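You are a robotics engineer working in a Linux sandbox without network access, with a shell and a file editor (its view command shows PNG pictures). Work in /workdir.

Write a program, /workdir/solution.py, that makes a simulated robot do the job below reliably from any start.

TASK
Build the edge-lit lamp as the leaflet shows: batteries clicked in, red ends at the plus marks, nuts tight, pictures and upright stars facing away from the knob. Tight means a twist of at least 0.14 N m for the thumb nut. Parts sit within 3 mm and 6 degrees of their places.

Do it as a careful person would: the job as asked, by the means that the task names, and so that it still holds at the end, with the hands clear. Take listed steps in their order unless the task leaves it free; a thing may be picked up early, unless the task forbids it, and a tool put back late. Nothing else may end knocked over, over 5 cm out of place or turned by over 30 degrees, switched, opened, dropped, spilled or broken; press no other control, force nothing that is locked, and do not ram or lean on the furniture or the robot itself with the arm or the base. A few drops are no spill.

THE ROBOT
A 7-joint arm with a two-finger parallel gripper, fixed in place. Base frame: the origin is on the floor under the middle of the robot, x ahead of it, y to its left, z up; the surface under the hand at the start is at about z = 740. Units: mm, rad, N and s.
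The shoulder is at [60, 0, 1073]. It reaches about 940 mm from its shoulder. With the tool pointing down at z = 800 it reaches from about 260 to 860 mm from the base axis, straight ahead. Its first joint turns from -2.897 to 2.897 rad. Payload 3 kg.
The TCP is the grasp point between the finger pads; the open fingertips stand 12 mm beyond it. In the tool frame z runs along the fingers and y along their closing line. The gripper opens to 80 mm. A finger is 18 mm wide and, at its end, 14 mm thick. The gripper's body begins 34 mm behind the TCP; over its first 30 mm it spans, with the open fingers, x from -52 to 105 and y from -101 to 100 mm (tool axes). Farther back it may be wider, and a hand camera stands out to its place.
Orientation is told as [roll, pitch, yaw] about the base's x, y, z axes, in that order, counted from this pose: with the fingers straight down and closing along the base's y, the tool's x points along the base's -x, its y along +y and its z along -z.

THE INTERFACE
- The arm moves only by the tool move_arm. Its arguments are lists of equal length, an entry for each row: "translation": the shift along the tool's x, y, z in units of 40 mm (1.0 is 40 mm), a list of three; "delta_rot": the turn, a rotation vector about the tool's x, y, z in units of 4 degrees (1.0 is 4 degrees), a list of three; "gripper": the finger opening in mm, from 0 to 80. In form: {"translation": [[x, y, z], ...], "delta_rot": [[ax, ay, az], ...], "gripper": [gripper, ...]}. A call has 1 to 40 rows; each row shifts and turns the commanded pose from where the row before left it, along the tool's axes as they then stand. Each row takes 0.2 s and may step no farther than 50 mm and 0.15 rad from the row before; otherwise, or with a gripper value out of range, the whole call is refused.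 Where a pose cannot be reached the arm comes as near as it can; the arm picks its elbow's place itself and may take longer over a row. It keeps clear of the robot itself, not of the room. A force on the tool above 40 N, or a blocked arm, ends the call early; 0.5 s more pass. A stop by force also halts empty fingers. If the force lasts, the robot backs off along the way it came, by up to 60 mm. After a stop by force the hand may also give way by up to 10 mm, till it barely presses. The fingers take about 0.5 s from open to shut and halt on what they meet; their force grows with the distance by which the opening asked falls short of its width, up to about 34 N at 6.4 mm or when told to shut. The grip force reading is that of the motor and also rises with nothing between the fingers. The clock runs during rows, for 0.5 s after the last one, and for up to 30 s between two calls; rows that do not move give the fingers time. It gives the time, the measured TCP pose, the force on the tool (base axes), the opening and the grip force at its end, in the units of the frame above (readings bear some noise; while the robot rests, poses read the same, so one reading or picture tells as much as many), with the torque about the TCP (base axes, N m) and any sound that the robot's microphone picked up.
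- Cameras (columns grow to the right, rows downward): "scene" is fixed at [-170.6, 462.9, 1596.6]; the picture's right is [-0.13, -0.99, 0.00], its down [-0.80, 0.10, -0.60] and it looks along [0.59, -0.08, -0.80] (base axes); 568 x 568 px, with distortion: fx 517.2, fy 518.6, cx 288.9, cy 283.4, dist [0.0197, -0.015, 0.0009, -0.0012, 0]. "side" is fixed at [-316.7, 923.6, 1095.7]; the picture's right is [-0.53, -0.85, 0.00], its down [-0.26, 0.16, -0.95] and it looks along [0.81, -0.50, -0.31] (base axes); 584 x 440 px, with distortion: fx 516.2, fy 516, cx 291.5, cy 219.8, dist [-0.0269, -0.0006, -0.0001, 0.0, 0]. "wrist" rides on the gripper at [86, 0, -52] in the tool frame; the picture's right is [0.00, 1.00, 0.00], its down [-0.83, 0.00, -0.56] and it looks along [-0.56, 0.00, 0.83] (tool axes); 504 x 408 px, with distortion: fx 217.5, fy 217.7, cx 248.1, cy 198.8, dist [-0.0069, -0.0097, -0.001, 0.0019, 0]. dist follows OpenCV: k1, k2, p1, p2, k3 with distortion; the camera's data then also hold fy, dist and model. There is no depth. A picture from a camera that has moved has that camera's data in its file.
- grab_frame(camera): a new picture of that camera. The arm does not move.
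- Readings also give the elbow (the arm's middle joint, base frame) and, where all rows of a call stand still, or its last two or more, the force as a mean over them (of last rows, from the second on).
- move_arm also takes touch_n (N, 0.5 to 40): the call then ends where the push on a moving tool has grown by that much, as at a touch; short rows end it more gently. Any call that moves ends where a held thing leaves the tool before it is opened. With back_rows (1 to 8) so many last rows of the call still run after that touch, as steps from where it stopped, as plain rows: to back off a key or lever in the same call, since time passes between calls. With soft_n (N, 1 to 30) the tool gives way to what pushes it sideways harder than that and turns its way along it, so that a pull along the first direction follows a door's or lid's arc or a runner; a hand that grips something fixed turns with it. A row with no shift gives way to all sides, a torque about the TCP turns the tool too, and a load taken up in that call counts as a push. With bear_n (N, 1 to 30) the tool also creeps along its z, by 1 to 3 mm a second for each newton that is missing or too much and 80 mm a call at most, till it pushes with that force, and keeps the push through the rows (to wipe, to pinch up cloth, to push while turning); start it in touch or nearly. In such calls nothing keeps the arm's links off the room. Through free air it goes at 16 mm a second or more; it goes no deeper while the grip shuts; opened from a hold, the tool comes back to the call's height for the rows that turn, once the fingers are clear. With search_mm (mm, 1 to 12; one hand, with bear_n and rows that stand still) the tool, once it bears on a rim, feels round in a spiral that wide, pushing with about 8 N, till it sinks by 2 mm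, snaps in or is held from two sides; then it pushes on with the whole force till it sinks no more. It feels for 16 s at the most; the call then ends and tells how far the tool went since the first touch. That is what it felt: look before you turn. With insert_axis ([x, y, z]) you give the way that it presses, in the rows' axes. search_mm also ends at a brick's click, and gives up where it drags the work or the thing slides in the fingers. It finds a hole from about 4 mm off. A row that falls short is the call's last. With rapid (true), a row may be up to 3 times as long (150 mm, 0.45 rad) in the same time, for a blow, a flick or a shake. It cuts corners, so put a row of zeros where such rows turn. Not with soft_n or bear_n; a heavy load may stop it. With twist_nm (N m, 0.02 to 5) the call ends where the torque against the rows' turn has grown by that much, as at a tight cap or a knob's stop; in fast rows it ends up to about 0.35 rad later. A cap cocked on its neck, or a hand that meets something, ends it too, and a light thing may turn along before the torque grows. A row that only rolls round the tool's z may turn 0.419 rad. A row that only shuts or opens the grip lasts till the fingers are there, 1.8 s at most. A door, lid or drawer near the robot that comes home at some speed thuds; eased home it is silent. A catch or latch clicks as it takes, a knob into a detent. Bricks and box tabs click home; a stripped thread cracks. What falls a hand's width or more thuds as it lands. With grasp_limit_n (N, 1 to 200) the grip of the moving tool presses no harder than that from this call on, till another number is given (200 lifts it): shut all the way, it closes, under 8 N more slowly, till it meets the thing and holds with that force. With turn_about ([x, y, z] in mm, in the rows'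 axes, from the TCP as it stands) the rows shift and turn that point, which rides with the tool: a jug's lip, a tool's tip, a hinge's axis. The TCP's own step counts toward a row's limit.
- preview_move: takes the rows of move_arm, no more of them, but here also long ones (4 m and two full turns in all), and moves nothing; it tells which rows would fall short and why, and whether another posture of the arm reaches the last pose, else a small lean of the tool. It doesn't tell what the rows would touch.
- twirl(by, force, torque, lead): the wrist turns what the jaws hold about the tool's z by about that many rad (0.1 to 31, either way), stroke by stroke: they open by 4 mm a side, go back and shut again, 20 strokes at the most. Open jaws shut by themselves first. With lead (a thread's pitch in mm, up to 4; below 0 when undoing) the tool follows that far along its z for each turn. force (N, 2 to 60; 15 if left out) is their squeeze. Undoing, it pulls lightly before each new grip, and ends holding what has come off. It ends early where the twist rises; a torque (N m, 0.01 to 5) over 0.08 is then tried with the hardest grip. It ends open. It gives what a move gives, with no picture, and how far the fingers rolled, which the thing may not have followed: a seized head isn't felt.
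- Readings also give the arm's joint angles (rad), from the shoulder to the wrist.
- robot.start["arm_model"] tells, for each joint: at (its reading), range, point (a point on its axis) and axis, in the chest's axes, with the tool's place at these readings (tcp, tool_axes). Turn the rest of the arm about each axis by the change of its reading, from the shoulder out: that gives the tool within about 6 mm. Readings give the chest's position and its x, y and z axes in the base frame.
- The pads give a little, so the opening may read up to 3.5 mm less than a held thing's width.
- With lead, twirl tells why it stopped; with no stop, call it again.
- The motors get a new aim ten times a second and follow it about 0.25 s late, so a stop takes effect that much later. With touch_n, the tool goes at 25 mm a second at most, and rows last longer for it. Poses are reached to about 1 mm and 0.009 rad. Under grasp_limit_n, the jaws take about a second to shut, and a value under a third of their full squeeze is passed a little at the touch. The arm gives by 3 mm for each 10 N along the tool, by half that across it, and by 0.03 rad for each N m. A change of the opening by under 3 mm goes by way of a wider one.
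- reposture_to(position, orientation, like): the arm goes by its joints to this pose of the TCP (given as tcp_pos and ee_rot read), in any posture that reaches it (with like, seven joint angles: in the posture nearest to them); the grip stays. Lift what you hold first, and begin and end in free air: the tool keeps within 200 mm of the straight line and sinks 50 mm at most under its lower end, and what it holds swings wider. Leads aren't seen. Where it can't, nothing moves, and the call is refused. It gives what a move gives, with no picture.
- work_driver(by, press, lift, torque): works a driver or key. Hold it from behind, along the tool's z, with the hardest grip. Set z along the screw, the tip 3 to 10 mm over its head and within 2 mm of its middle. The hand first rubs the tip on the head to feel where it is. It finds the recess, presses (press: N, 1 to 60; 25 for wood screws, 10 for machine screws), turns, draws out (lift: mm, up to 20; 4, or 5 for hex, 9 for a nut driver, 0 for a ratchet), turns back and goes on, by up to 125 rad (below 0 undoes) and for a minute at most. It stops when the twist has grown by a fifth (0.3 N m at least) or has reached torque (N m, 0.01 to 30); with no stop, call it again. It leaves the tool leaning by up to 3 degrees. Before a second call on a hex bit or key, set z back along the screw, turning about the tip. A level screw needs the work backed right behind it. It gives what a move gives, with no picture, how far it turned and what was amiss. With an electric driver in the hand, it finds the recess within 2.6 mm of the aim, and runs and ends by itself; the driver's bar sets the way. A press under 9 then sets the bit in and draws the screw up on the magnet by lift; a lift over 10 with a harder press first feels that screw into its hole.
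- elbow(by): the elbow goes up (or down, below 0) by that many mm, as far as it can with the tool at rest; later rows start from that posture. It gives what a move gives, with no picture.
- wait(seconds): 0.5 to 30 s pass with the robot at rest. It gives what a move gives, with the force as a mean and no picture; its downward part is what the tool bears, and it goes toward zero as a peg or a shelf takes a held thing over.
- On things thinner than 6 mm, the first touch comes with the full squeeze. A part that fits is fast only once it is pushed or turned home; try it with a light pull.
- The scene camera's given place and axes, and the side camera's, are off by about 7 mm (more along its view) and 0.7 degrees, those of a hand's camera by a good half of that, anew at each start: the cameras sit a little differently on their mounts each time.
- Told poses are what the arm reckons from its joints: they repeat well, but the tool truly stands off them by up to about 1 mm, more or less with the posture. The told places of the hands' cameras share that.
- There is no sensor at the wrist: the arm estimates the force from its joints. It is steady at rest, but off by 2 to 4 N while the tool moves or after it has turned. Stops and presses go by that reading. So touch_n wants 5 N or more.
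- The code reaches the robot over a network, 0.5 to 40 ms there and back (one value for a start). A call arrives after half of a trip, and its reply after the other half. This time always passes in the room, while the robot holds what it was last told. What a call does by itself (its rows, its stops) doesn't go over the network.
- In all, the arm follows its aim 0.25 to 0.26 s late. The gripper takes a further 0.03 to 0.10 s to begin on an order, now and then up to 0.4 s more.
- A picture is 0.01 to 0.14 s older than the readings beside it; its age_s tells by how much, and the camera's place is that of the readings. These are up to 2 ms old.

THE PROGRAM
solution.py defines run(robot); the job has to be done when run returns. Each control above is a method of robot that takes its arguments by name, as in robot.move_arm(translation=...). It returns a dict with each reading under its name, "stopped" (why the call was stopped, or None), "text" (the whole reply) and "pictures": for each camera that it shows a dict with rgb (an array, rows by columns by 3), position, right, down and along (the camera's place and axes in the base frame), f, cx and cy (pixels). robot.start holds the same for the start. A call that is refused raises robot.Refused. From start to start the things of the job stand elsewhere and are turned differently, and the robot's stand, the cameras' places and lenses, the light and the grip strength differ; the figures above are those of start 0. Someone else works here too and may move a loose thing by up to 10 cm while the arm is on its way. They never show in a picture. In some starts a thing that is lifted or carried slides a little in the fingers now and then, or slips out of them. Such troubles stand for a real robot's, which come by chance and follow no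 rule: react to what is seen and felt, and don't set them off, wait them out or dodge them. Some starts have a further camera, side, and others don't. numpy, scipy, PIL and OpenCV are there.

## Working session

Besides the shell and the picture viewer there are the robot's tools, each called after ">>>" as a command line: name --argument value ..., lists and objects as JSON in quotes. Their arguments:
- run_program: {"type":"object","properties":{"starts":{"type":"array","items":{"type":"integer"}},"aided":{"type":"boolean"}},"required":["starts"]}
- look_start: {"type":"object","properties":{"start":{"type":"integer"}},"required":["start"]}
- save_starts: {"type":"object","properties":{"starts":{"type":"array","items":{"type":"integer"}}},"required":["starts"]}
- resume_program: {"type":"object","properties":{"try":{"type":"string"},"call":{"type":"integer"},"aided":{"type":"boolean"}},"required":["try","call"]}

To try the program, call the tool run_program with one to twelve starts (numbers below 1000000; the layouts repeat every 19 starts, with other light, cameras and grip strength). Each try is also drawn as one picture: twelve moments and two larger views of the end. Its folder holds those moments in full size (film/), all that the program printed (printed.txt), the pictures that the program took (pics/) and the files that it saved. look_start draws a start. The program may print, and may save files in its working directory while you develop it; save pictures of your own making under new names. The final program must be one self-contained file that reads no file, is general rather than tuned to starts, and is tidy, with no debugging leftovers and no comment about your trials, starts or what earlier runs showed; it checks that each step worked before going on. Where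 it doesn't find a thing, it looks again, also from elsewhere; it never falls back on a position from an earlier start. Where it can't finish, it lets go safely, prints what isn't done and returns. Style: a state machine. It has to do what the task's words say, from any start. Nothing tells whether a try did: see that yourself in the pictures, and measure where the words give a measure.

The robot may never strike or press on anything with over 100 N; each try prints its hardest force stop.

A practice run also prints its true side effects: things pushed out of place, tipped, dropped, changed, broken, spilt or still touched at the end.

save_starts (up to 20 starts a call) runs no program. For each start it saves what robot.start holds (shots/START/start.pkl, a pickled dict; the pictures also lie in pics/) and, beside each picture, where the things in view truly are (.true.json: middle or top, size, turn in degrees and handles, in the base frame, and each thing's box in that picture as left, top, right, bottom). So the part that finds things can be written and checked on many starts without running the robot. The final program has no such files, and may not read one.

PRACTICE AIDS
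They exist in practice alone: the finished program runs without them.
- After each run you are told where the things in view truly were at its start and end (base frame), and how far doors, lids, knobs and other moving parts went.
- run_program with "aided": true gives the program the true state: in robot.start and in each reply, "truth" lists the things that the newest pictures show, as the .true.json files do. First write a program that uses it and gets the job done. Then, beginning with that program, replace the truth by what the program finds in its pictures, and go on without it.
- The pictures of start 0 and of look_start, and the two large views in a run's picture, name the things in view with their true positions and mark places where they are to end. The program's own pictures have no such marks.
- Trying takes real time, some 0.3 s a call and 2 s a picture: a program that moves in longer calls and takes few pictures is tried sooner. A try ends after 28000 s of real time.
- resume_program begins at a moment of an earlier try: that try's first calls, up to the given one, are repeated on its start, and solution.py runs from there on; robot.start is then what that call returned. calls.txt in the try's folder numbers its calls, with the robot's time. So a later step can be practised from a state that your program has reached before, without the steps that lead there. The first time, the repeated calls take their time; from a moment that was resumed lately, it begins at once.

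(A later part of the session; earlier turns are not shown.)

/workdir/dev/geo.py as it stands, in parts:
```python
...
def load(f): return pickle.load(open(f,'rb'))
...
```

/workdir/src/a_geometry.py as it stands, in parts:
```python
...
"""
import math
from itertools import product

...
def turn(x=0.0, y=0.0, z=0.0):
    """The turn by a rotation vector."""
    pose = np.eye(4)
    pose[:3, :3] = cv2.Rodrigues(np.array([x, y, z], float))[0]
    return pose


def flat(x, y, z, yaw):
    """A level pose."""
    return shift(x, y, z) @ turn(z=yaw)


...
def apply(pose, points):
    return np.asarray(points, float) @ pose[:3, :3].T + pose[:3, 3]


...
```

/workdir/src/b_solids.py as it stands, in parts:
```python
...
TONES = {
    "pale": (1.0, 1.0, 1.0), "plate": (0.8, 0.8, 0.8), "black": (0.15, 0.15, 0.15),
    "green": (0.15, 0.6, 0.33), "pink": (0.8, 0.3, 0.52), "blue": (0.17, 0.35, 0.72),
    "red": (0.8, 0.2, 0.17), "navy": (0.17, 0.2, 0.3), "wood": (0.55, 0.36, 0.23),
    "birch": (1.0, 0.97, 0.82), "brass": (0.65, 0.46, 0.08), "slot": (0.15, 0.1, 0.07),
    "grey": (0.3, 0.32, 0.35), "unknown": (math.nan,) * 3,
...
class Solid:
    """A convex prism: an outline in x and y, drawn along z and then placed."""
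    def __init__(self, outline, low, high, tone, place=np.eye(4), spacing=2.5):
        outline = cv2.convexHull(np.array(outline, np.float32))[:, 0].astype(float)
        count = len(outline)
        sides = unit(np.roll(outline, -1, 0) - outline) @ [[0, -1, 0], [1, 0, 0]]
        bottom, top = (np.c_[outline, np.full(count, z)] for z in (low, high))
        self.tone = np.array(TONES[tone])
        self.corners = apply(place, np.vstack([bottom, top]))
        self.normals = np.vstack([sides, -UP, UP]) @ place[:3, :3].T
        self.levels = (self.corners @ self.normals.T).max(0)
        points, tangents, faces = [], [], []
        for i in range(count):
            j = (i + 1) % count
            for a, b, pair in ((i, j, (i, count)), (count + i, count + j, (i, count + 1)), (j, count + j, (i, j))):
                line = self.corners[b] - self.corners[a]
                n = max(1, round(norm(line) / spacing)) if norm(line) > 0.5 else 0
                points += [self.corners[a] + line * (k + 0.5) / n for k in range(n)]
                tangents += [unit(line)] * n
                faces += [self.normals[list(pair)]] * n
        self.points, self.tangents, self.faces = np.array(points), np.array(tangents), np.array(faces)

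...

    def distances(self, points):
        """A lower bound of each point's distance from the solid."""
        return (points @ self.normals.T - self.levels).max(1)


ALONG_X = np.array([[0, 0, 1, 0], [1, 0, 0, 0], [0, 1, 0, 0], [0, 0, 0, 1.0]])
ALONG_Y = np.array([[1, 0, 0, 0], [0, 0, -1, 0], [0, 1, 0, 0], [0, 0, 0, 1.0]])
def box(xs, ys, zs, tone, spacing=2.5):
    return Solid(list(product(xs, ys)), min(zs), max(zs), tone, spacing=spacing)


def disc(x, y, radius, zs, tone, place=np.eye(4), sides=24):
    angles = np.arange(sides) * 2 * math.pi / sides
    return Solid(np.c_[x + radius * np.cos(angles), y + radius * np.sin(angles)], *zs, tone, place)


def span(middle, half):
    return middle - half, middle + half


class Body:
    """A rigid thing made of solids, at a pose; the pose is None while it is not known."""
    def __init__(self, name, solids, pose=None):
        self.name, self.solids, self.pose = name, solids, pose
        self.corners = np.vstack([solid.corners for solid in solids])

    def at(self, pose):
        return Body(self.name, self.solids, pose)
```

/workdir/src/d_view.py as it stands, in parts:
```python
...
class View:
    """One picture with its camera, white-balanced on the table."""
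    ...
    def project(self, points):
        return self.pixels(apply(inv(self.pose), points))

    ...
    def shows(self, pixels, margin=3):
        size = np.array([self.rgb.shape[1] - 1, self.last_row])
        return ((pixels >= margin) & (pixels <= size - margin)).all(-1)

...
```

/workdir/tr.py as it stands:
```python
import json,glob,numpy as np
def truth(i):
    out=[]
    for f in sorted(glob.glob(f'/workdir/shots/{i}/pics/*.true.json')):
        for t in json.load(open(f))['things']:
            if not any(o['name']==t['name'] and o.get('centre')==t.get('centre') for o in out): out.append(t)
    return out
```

View /workdir/pics/a.png

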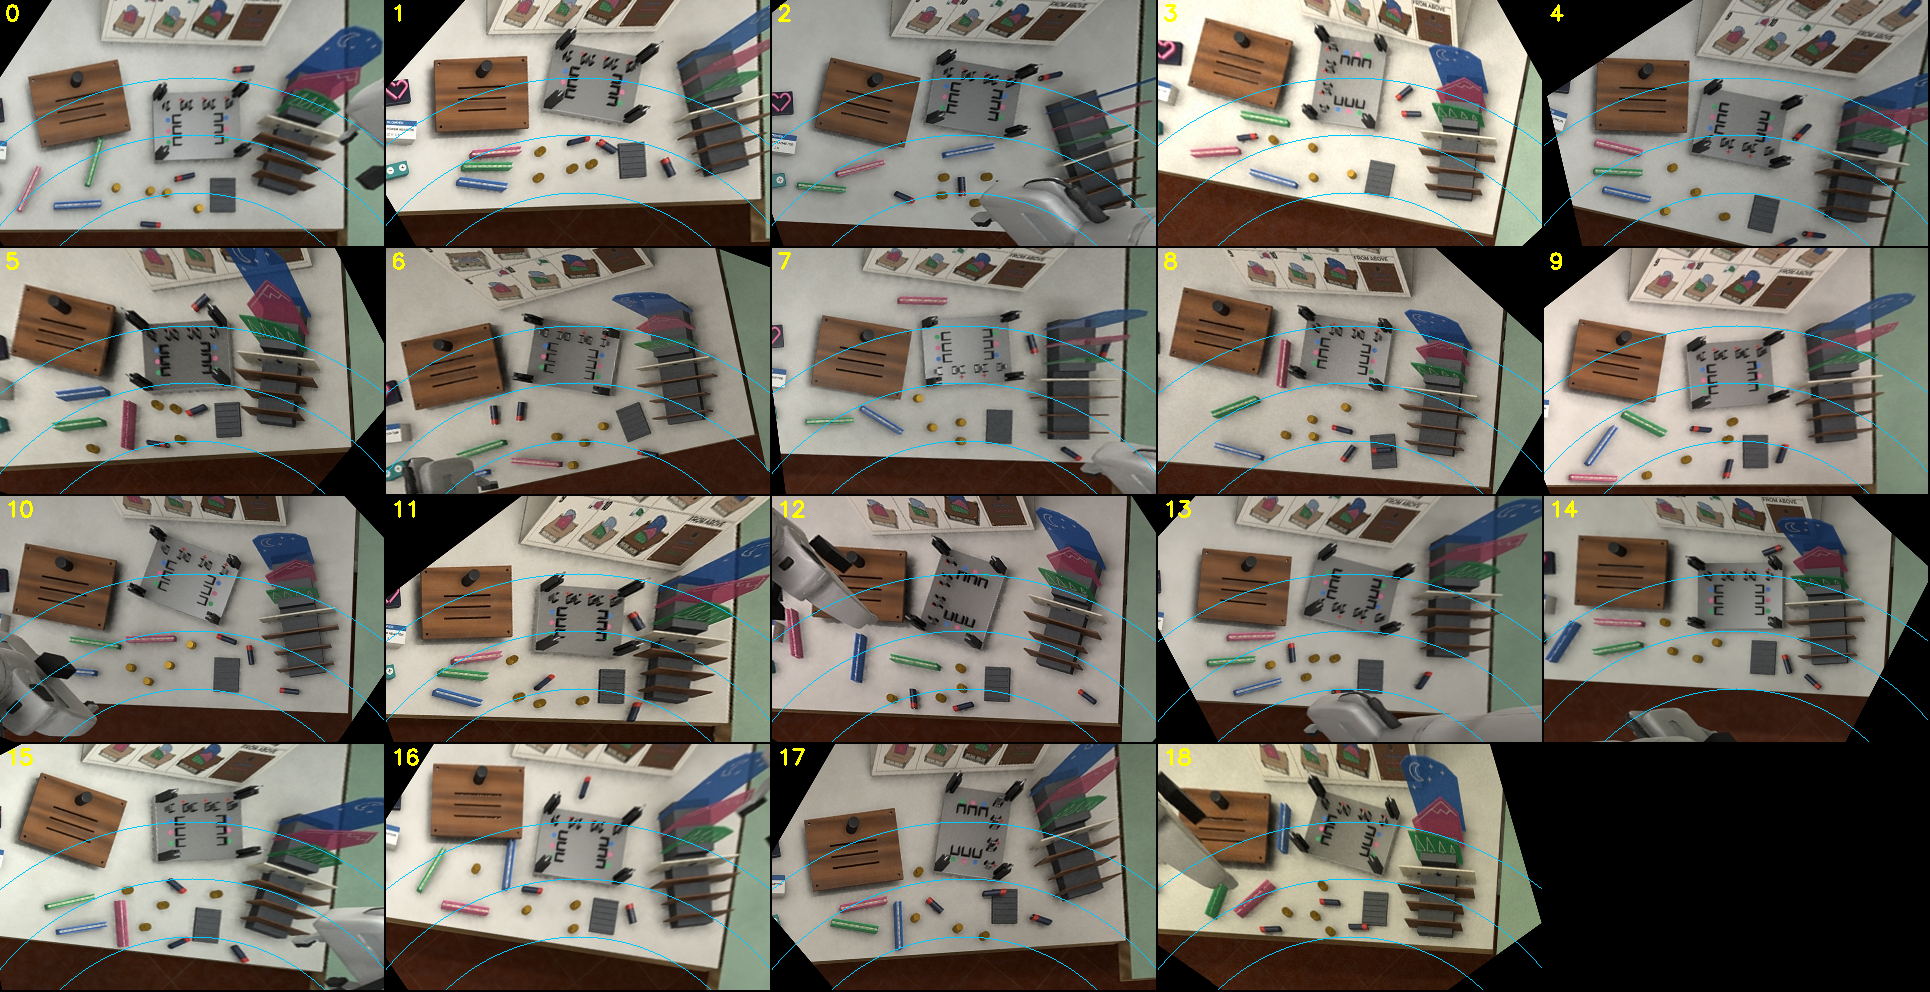

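```bash
cd /workdir; cat > src/c_parts.py <<'E'


# ---------------------------------------------------------------------------- the kit

PLATE_HEIGHT = 11.0
POST_HEIGHT = 33.8
DECK_THICKNESS = 5.0
STUD_TOP = 47.0
GROOVE_FLOOR = 11.5
ROWS = {"blue": 16.0, "pink": -12.0, "green": -40.0}
CLIPS = (-57.0, 0.0, 57.0)
CLIP_ROW, CLIP_HEIGHT = 48.0, 10.0
STUDS = [(-103.0, 78.0), (103.0, 78.0), (103.0, -78.0), (-103.0, -78.0)]
KNOB = (0.0, 52.0)
PANE_TOPS = {
    "blue": [(-58, 138), (-40, 152), (0, 152), (35, 140), (58, 118)],
    "pink": [(-58, 62), (24, 118), (58, 85.3)],
    "green": [(-58, 80), (-25, 80), (20, 70.5), (58, 55)],
}
RACK_FLOOR = 6.0
RACK_SLOTS = {"left panel": -132.0, "right panel": -88.0, "long panel": -44.0, "star panel": 0.0,
              "green pane": 44.0, "pink pane": 88.0, "blue pane": 132.0}
LEAFLET_LEAN = 0.52


def base_solids():
    solids = [box((-110, 110), (-85, 85), (-PLATE_HEIGHT, 0), "pale", 6)]
    for (x, y) in STUDS:
        for xs, ys in (((95.9, 110), (70.9, 85)), ((90, 95.9), (79.5, 85)), ((90, 95.9), (70.9, 74.5)),
                       ((90, 99.5), (65, 70.9)), ((104.5, 110), (65, 70.9))):
            solids.append(box(np.copysign(xs, x), np.copysign(ys, y), (0, POST_HEIGHT), "black"))
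        solids.append(disc(x, y, 2.5, (POST_HEIGHT, STUD_TOP), "unknown", sides=8))
    for side, (tone, y) in product((-1, 1), ROWS.items()):
        solids.append(disc(side * 74, y, 6.1, (0, 0.1), tone))
        solids.append(box((side * 60.6, side * 63.6), span(y, 10.6), (0, 5.8), "black"))
        solids += [box((side * 42, side * 60.6), span(y + wall, 1.5), (0, 5.8), "black") for wall in (-9.1, 9.1)]
    for x, end in product(CLIPS, (-18, 18)):
        solids += [box(span(x + end, 3), span(CLIP_ROW + jaw, 1.5), (0, 11.2), "black") for jaw in (-8.9, 8.9)]
        solids.append(box(span(x + end, 3), span(CLIP_ROW, 7.4), (0, 3), "unknown"))
    solids += [box(span(x, 2), span(CLIP_ROW, 6), (0, 15), "unknown") for x in (-85.5, -28.5, 28.5, 85.5)]
    return solids


def bar_solids(tone):
    walls = [Solid([(side * 2.4, GROOVE_FLOOR), (side * 7, GROOVE_FLOOR), (side * 7, 18), (side * 5.2, 17.9)],
                   -60, 60, tone, ALONG_X) for side in (-1, 1)]
    strip = box((-58, 58), (-2.3, 2.3), (GROOVE_FLOOR, GROOVE_FLOOR + 0.3), "pale")
    return [box((-60, 60), (-7, 7), (0, GROOVE_FLOOR), tone, 1.5), *walls, strip]


def battery_solids():
    return [disc(0, 0, 7, (-24, 12.2), "navy", ALONG_X), disc(0, 0, 7, (12.2, 24), "red", ALONG_X)]


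def panel_solids(length, tone):
    return [box(span(0, length / 2), (-2, 2), (0, 33), tone, 1.3)]


def deck_solids():
    solids = [box((-114, 114), (-89, 89), (0, DECK_THICKNESS), "wood"),
              disc(*KNOB, 14, (DECK_THICKNESS, 26.3), "black")]
    face = (DECK_THICKNESS, DECK_THICKNESS + 0.05)
    solids += [box((-58.9, 58.9), span(y, 2.6), face, "slot") for y in ROWS.values()]
    return solids + [disc(x, y, 3.2, face, "unknown", sides=8) for x, y in STUDS]


def nut_solids():
    return [disc(0, 0, 10.6, (0, 11.5), "brass"), disc(0, 0, 8.7, (11.5, 14), "brass")]


def pane_solids(tone):
    return [Solid([(-58, 0), (58, 0), *PANE_TOPS[tone]], -2, 2, tone, ALONG_Y, 1.3)]


def rack_solids():
    return [box((-45, 45), (-150, 22), (-RACK_FLOOR, 12), "grey"), box((-45, 45), (22, 150), (-RACK_FLOOR, 28), "grey")]


def leaflet_solids():
    """The leaning board, from the middle of its foot, with the plan view printed at its lower right."""
    place = turn(x=-LEAFLET_LEAN) @ ALONG_Y
    return [Solid(list(product((-210, 210), (0, 306))), -3, 0, "pale", place, 8),
            Solid(list(product((112, 195), (12, 87))), 0, 0.1, "print", place)]


def hand_solids(gap):
    """The gripper at an opening, in the tool's axes; the two pads come first."""
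    solids = [Solid([(side * (gap / 2 + y), z) for y, z in outline], -9.5, 9.5, "unknown", ALONG_X)
              for outline in (((0, 10), (13, 10), (14.5, -5), (0, -5)),
                              ((8, -5), (14.5, -5), (25, -20), (26, -36), (9, -36)))
              for side in (-1, 1)]
    return solids + HAND_BODY


HAND_BODY = [
    Solid([(-19, -35), (19, -35), (31, -70), (31, -105), (-31, -105), (-31, -70)], -102, 102, "unknown", ALONG_Y, 4),
    Solid([(96, -44), (114, -62), (92, -88), (30, -95), (30, -82), (74, -60)], -16, 16, "unknown", ALONG_Y, 4),
    box((-53, -25), (-22, 22), (-86, -47), "unknown", 4),
    disc(0, 0, 48, (-260, -105), "unknown", sides=12),
    box((-48, 80), (-48, 88), (-145, -105), "unknown", 8),
]
E
python3 - <<'E'
s=open('/workdir/src/b_solids.py').read()
s=s.replace('"pale": (1.0, 1.0, 1.0), "plate": (0.8, 0.8, 0.8), "black"','"pale": (1.0, 1.0, 1.0), "print": (0.45, 0.3, 0.22), "black"')
s=s.replace("self.tone = np.array(TONES[tone])","self.shade, self.tone = tone, np.array(TONES[tone])")
s=s.replace('''    def at(self, pose):
        return Body(self.name, self.solids, pose)
''','''    def at(self, pose):
        twin = copy.copy(self)
        twin.pose = pose
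        return twin
''')
s=s.replace('''        self.corners = np.vstack([solid.corners for solid in solids])
''','''        self.corners = np.vstack([solid.corners for solid in solids])
        self.points = np.vstack([self.corners] + [solid.points for solid in solids])
''')
s=s.replace('''    def distances(self, points):''','''    def placed(self, pose):
        twin = copy.copy(self)
        twin.corners, twin.points = apply(pose, self.corners), apply(pose, self.points)
        twin.normals, twin.tangents, twin.faces = (v @ pose[:3, :3].T for v in (self.normals, self.tangents, self.faces))
        twin.levels = self.levels + twin.normals @ pose[:3, 3]
        return twin

    def distances(self, points):''')
open('/workdir/src/b_solids.py','w').write(s)
s=open('/workdir/src/a_geometry.py').read().replace('import math\n','import copy\nimport math\n'); open('/workdir/src/a_geometry.py','w').write(s)
E
cat > dev/col.py <<'E'
import sys; sys.path[:0]=['/workdir/dev','/workdir']
for f in 'a_geometry b_solids c_parts d_view'.split(): exec(open(f'/workdir/src/{f}.py').read())
from geo import load
from tr import truth
import collections
R=collections.defaultdict(list)
for i in range(19):
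    s=load(f'/workdir/shots/{i}/start.pkl'); v=View(s['pictures']['wrist'],s['tcp_pos']); hsv=cv2.cvtColor(v.rgb,cv2.COLOR_RGB2HSV)
    for t in truth(i):
        T=flat(*t['centre'],np.radians(t['yaw'])); n=t['name']
        pts={'battery':{'navy':[-6,0,0],'red':[18,0,2]},'slotted deck':{'wood':[80,0,-8],'knob':[0,52,5]},'lamp base':{'plate':[0,0,-18],'post':[102,77,0],'gdot':[74,-40,-18],'pdot':[74,-12,-18],'bdot':[74,16,-18]},'star panel':{'birch':[30,0,10],'rack':[0,-110,-5]}}.get(n,{n:[0,0,0]})
        for k,p in pts.items():
            uv=v.project(apply(T,[p]))
            if not v.shows(uv,8)[0] or (uv[0,1]>255 and abs(abs(uv[0,0]-248)-125)<60): continue
            x,y=uv[0].round().astype(int); w=hsv[y-3:y+4,x-3:x+4].reshape(-1,3)
            R[k].append(w[np.argsort(w[:,1])[24 if k in('plate','rack','birch','wood','knob','post') else 42]])
for k,a in R.items():
    a=np.array(a); a[:,0]=(a[:,0]+20)%360-20; print('%-16s'%k,len(a),*[np.percentile(a[:,j],[5,25,50,75,95]).round(0 if j==0 else 2) for j in range(3)])
E
python3 dev/col.py
```

```text
plate            15 [190. 214. 218. 235. 297.] [0.02 0.02 0.03 0.04 0.05] [0.63 0.73 0.85 0.89 0.93]
post             14 [ 31. 174. 207. 224. 243.] [0.03 0.05 0.06 0.06 0.11] [0.08 0.13 0.16 0.27 0.32]
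gdot             17 [144. 147. 148. 150. 191.] [0.19 0.26 0.32 0.43 0.46] [0.69 0.78 0.87 0.89 0.95]
pdot             17 [218. 331. 332. 333. 333.] [0.25 0.28 0.31 0.36 0.41] [0.69 0.86 0.98 1.02 1.21]
bdot             16 [217. 218. 218. 219. 223.] [0.24 0.39 0.44 0.51 0.56] [0.62 0.79 0.93 0.98 1.13]
short panel      27 [18. 22. 24. 26. 28.] [0.4  0.52 0.58 0.61 0.64] [0.21 0.22 0.25 0.27 0.33]
long panel       14 [16. 22. 23. 25. 27.] [0.51 0.59 0.62 0.65 0.67] [0.18 0.19 0.2  0.23 0.31]
birch            13 [ 27.  39.  45.  63. 111.] [0.02 0.07 0.08 0.1  0.13] [0.15 0.51 0.55 0.72 0.94]
rack             13 [ 13. 207. 219. 222. 245.] [0.07 0.09 0.1  0.11 0.31] [0.32 0.39 0.42 0.44 0.49]
green pane       15 [138. 142. 144. 146. 147.] [0.39 0.49 0.6  0.63 0.68] [0.37 0.4  0.44 0.45 0.5 ]
pink pane        11 [-18. 327. 331. 335. 339.] [0.45 0.51 0.56 0.57 0.58] [0.49 0.53 0.56 0.58 0.62]
blue pane        11 [215. 217. 218. 218. 219.] [0.58 0.66 0.69 0.75 0.76] [0.5  0.55 0.66 0.68 0.71]
navy             51 [ -1. 219. 223. 226. 231.] [0.23 0.29 0.33 0.37 0.48] [0.27 0.33 0.37 0.41 0.57]
red              50 [-5.  0.  2.  3.  4.] [0.47 0.57 0.62 0.67 0.73] [0.48 0.74 0.85 0.95 1.  ]
thumb nut        13 [39. 41. 42. 44. 47.] [0.55 0.72 0.75 0.77 0.81] [0.54 0.62 0.71 1.04 1.28]
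green light bar  9 [142. 143. 144. 144. 145.] [0.51 0.51 0.52 0.54 0.6 ] [0.49 0.53 0.65 0.72 0.73]
pink light bar   9 [335. 337. 338. 339. 339.] [0.34 0.4  0.47 0.47 0.5 ] [0.64 0.68 0.85 0.87 0.94]
blue light bar   10 [218. 218. 219. 219. 220.] [0.51 0.54 0.57 0.58 0.64] [0.57 0.65 0.74 0.8  0.9 ]
wood             9 [21. 22. 23. 23. 24.] [0.43 0.44 0.45 0.46 0.47] [0.53 0.55 0.56 0.58 0.66]
knob             4 [ 39. 154. 209. 223. 239.] [0.05 0.05 0.06 0.06 0.07] [0.25 0.28 0.3  0.32 0.33]
```

```bash
cd /workdir && ls -la . src dev runs && cat src/a_geometry.py src/b_solids.py
```

```text
.:
total 48
drwxr-xr-x  8 agent agent 4096 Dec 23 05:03 .
drwxr-xr-x 22 root  root  4096 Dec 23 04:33 ..
drwxr-xr-x  2 agent agent 4096 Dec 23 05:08 dev
drwxr-xr-x  2 agent agent 4096 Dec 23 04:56 pics
drwxr-xr-x  7 agent agent 4096 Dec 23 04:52 runs
drwxr-xr-x 21 agent agent 4096 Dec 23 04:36 shots
-rw-r--r--  1 agent agent 6885 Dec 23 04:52 solution.py
drwxr-xr-x  2 agent agent 4096 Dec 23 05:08 src
drwxr-xr-x  3 agent agent 4096 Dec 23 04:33 start0
-rw-r--r--  1 agent agent  298 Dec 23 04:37 tr.py

dev:
total 25420
drwxr-xr-x 2 agent agent     4096 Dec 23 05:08 .
drwxr-xr-x 8 agent agent     4096 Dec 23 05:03 ..
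-rw-r--r-- 1 agent agent     1658 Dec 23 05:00 base_model.py
-rw-r--r-- 1 agent agent 12970382 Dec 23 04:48 baseviews.pkl
-rw-r--r-- 1 agent agent 12970382 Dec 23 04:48 baseviews2.pkl
-rw-r--r-- 1 agent agent     2033 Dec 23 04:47 cal0.py
-rw-r--r-- 1 agent agent     1302 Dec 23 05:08 col.py
-rw-r--r-- 1 agent agent      996 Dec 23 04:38 e1.py
-rw-r--r-- 1 agent agent     1726 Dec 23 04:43 e2.py
-rw-r--r-- 1 agent agent     2738 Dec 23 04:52 e3.py
-rw-r--r-- 1 agent agent     2854 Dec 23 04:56 geo.py
-rw-r--r-- 1 agent agent     4147 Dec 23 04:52 lib0.py
-rw-r--r-- 1 agent agent      899 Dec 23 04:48 m1.py
-rw-r--r-- 1 agent agent     3027 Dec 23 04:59 m2.py
-rw-r--r-- 1 agent agent      928 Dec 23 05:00 m3.py
-rw-r--r-- 1 agent agent      996 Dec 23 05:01 m4.py
-rw-r--r-- 1 agent agent     3422 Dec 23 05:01 m5.py
-rw-r--r-- 1 agent agent      773 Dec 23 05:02 m5b.py
-rw-r--r-- 1 agent agent      684 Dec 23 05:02 m6.py
-rw-r--r-- 1 agent agent      648 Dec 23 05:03 m7.py
-rw-r--r-- 1 agent agent     1704 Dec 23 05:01 pfit.py
-rw-r--r-- 1 agent agent      244 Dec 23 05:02 x11.pkl

runs:
total 28
drwxr-xr-x 7 agent agent 4096 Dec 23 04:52 .
drwxr-xr-x 8 agent agent 4096 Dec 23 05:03 ..
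drwxr-xr-x 3 agent agent 4096 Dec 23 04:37 002_start1
drwxr-xr-x 4 agent agent 4096 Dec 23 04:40 003_start0
drwxr-xr-x 4 agent agent 4096 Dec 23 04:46 004_start4
drwxr-xr-x 4 agent agent 4096 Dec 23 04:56 005_start11
drwxr-xr-x 4 agent agent 4096 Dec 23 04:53 005_start4

src:
total 32
drwxr-xr-x 2 agent agent 4096 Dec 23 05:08 .
drwxr-xr-x 8 agent agent 4096 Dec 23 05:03 ..
-rw-r--r-- 1 agent agent 2637 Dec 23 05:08 a_geometry.py
-rw-r--r-- 1 agent agent 3925 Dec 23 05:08 b_solids.py
-rw-r--r-- 1 agent agent 4479 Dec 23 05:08 c_parts.py
-rw-r--r-- 1 agent agent 8184 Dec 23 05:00 d_view.py
"""Builds the edge-lit lamp in the leaflet's order, guided by the wrist camera and by touch.

Lengths are in mm and angles in rad. Poses are 4 x 4 matrices. In the lamp's own frame x runs
to the right as seen from the front, y towards the batteries, and z up from the base plate.
"""
import copy
import math
from itertools import product

import cv2
import numpy as np

cv2.setNumThreads(1)

# ---------------------------------------------------------------------------- geometry

UP = np.array([0.0, 0.0, 1.0])
FINGERS_DOWN = np.diag([-1.0, 1.0, -1.0, 1.0])
inv = np.linalg.inv
norm = np.linalg.norm


def shift(x=0.0, y=0.0, z=0.0):
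    pose = np.eye(4)
    pose[:3, 3] = x, y, z
    return pose


def turn(x=0.0, y=0.0, z=0.0):
    """The turn by a rotation vector."""
    pose = np.eye(4)
    pose[:3, :3] = cv2.Rodrigues(np.array([x, y, z], float))[0]
    return pose


def flat(x, y, z, yaw):
    """A level pose."""
    return shift(x, y, z) @ turn(z=yaw)


def nudge(six):
    return shift(*six[:3]) @ turn(*six[3:])


def offset(a, b):
    """The shift and rotation vector that lead from pose a to pose b, in a's axes."""
    step = inv(a) @ b
    return np.r_[step[:3, 3], cv2.Rodrigues(step[:3, :3])[0].ravel()]


def apply(pose, points):
    return np.asarray(points, float) @ pose[:3, :3].T + pose[:3, 3]


def yaw_of(pose):
    return math.atan2(-pose[0, 1], pose[1, 1])


def wrap(angle):
    return (angle + math.pi) % (2 * math.pi) - math.pi


def unit(vector):
    return vector / np.maximum(norm(vector, axis=-1, keepdims=True), 1e-9)


def raised(pose, height):
    return shift(z=height) @ pose


def hand_at(point, yaw, lean=0.0):
    """A tool pose with the camera looking towards yaw; a positive lean points the fingers that way too."""
    return flat(*point, yaw) @ turn(y=-lean) @ FINGERS_DOWN


def least_squares(misfit, sigma, start=None, rounds=4, spread=0.3):
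    """Robust Gauss-Newton fit of parameters that are expected within sigma of zero."""
    x = np.zeros(len(sigma)) if start is None else start.copy()
    steps = np.minimum(sigma, 1e-3)
    for _ in range(rounds):
        error = misfit(x)
        slope = np.stack([(misfit(x + step * axis) - error) / step
                          for step, axis in zip(steps, np.eye(len(x)))], 1)
        scale = max(spread, 1.5 * np.median(np.abs(error)))
        weight = 0.25 / (scale ** 2 + error ** 2) * scale ** 2 / (scale ** 2 + 0.1 * error ** 2)
        normal = slope.T @ (slope * weight[:, None]) + np.diag(sigma ** -2.0)
        x -= np.linalg.solve(normal, slope.T @ (weight * error) + x / sigma ** 2)
    return x, np.sqrt(np.diag(inv(normal)))


# ---------------------------------------------------------------------------- solid models

# Colours relative to the table's, as red, green, blue.
TONES = {
    "pale": (1.0, 1.0, 1.0), "print": (0.45, 0.3, 0.22), "black": (0.15, 0.15, 0.15),
    "green": (0.15, 0.6, 0.33), "pink": (0.8, 0.3, 0.52), "blue": (0.17, 0.35, 0.72),
    "red": (0.8, 0.2, 0.17), "navy": (0.17, 0.2, 0.3), "wood": (0.55, 0.36, 0.23),
    "birch": (1.0, 0.97, 0.82), "brass": (0.65, 0.46, 0.08), "slot": (0.15, 0.1, 0.07),
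    "grey": (0.3, 0.32, 0.35), "unknown": (math.nan,) * 3,
}


class Solid:
    """A convex prism: an outline in x and y, drawn along z and then placed."""

    def __init__(self, outline, low, high, tone, place=np.eye(4), spacing=2.5):
        outline = cv2.convexHull(np.array(outline, np.float32))[:, 0].astype(float)
        count = len(outline)
        sides = unit(np.roll(outline, -1, 0) - outline) @ [[0, -1, 0], [1, 0, 0]]
        bottom, top = (np.c_[outline, np.full(count, z)] for z in (low, high))
        self.shade, self.tone = tone, np.array(TONES[tone])
        self.corners = apply(place, np.vstack([bottom, top]))
        self.normals = np.vstack([sides, -UP, UP]) @ place[:3, :3].T
        self.levels = (self.corners @ self.normals.T).max(0)
        points, tangents, faces = [], [], []
        for i in range(count):
            j = (i + 1) % count
            for a, b, pair in ((i, j, (i, count)), (count + i, count + j, (i, count + 1)), (j, count + j, (i, j))):
                line = self.corners[b] - self.corners[a]
                n = max(1, round(norm(line) / spacing)) if norm(line) > 0.5 else 0
                points += [self.corners[a] + line * (k + 0.5) / n for k in range(n)]
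                tangents += [unit(line)] * n
                faces += [self.normals[list(pair)]] * n
        self.points, self.tangents, self.faces = np.array(points), np.array(tangents), np.array(faces)

    def depths(self, eye, rays):
        """How far along each ray the solid is met; infinite for a miss."""
        towards = rays @ self.normals.T
        with np.errstate(divide="ignore", invalid="ignore"):
            reach = (self.levels - self.normals @ eye) / towards
        enter = np.where(towards < 0, reach, 0.0).max(1)
        leave = np.where(towards >= 0, reach, np.inf).min(1)
        return np.where(enter < leave, enter, np.inf)

    def placed(self, pose):
        twin = copy.copy(self)
        twin.corners, twin.points = apply(pose, self.corners), apply(pose, self.points)
        twin.normals, twin.tangents, twin.faces = (v @ pose[:3, :3].T for v in (self.normals, self.tangents, self.faces))
        twin.levels = self.levels + twin.normals @ pose[:3, 3]
        return twin

    def distances(self, points):
        """A lower bound of each point's distance from the solid."""
        return (points @ self.normals.T - self.levels).max(1)


ALONG_X = np.array([[0, 0, 1, 0], [1, 0, 0, 0], [0, 1, 0, 0], [0, 0, 0, 1.0]])
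ALONG_Y = np.array([[1, 0, 0, 0], [0, 0, -1, 0], [0, 1, 0, 0], [0, 0, 0, 1.0]])


def box(xs, ys, zs, tone, spacing=2.5):
    return Solid(list(product(xs, ys)), min(zs), max(zs), tone, spacing=spacing)


def disc(x, y, radius, zs, tone, place=np.eye(4), sides=24):
    angles = np.arange(sides) * 2 * math.pi / sides
    return Solid(np.c_[x + radius * np.cos(angles), y + radius * np.sin(angles)], *zs, tone, place)


def span(middle, half):
    return middle - half, middle + half


class Body:
    """A rigid thing made of solids, at a pose; the pose is None while it is not known."""

    def __init__(self, name, solids, pose=None):
        self.name, self.solids, self.pose = name, solids, pose
        self.corners = np.vstack([solid.corners for solid in solids])
        self.points = np.vstack([self.corners] + [solid.points for solid in solids])

    def at(self, pose):
        twin = copy.copy(self)
        twin.pose = pose
        return twin
```

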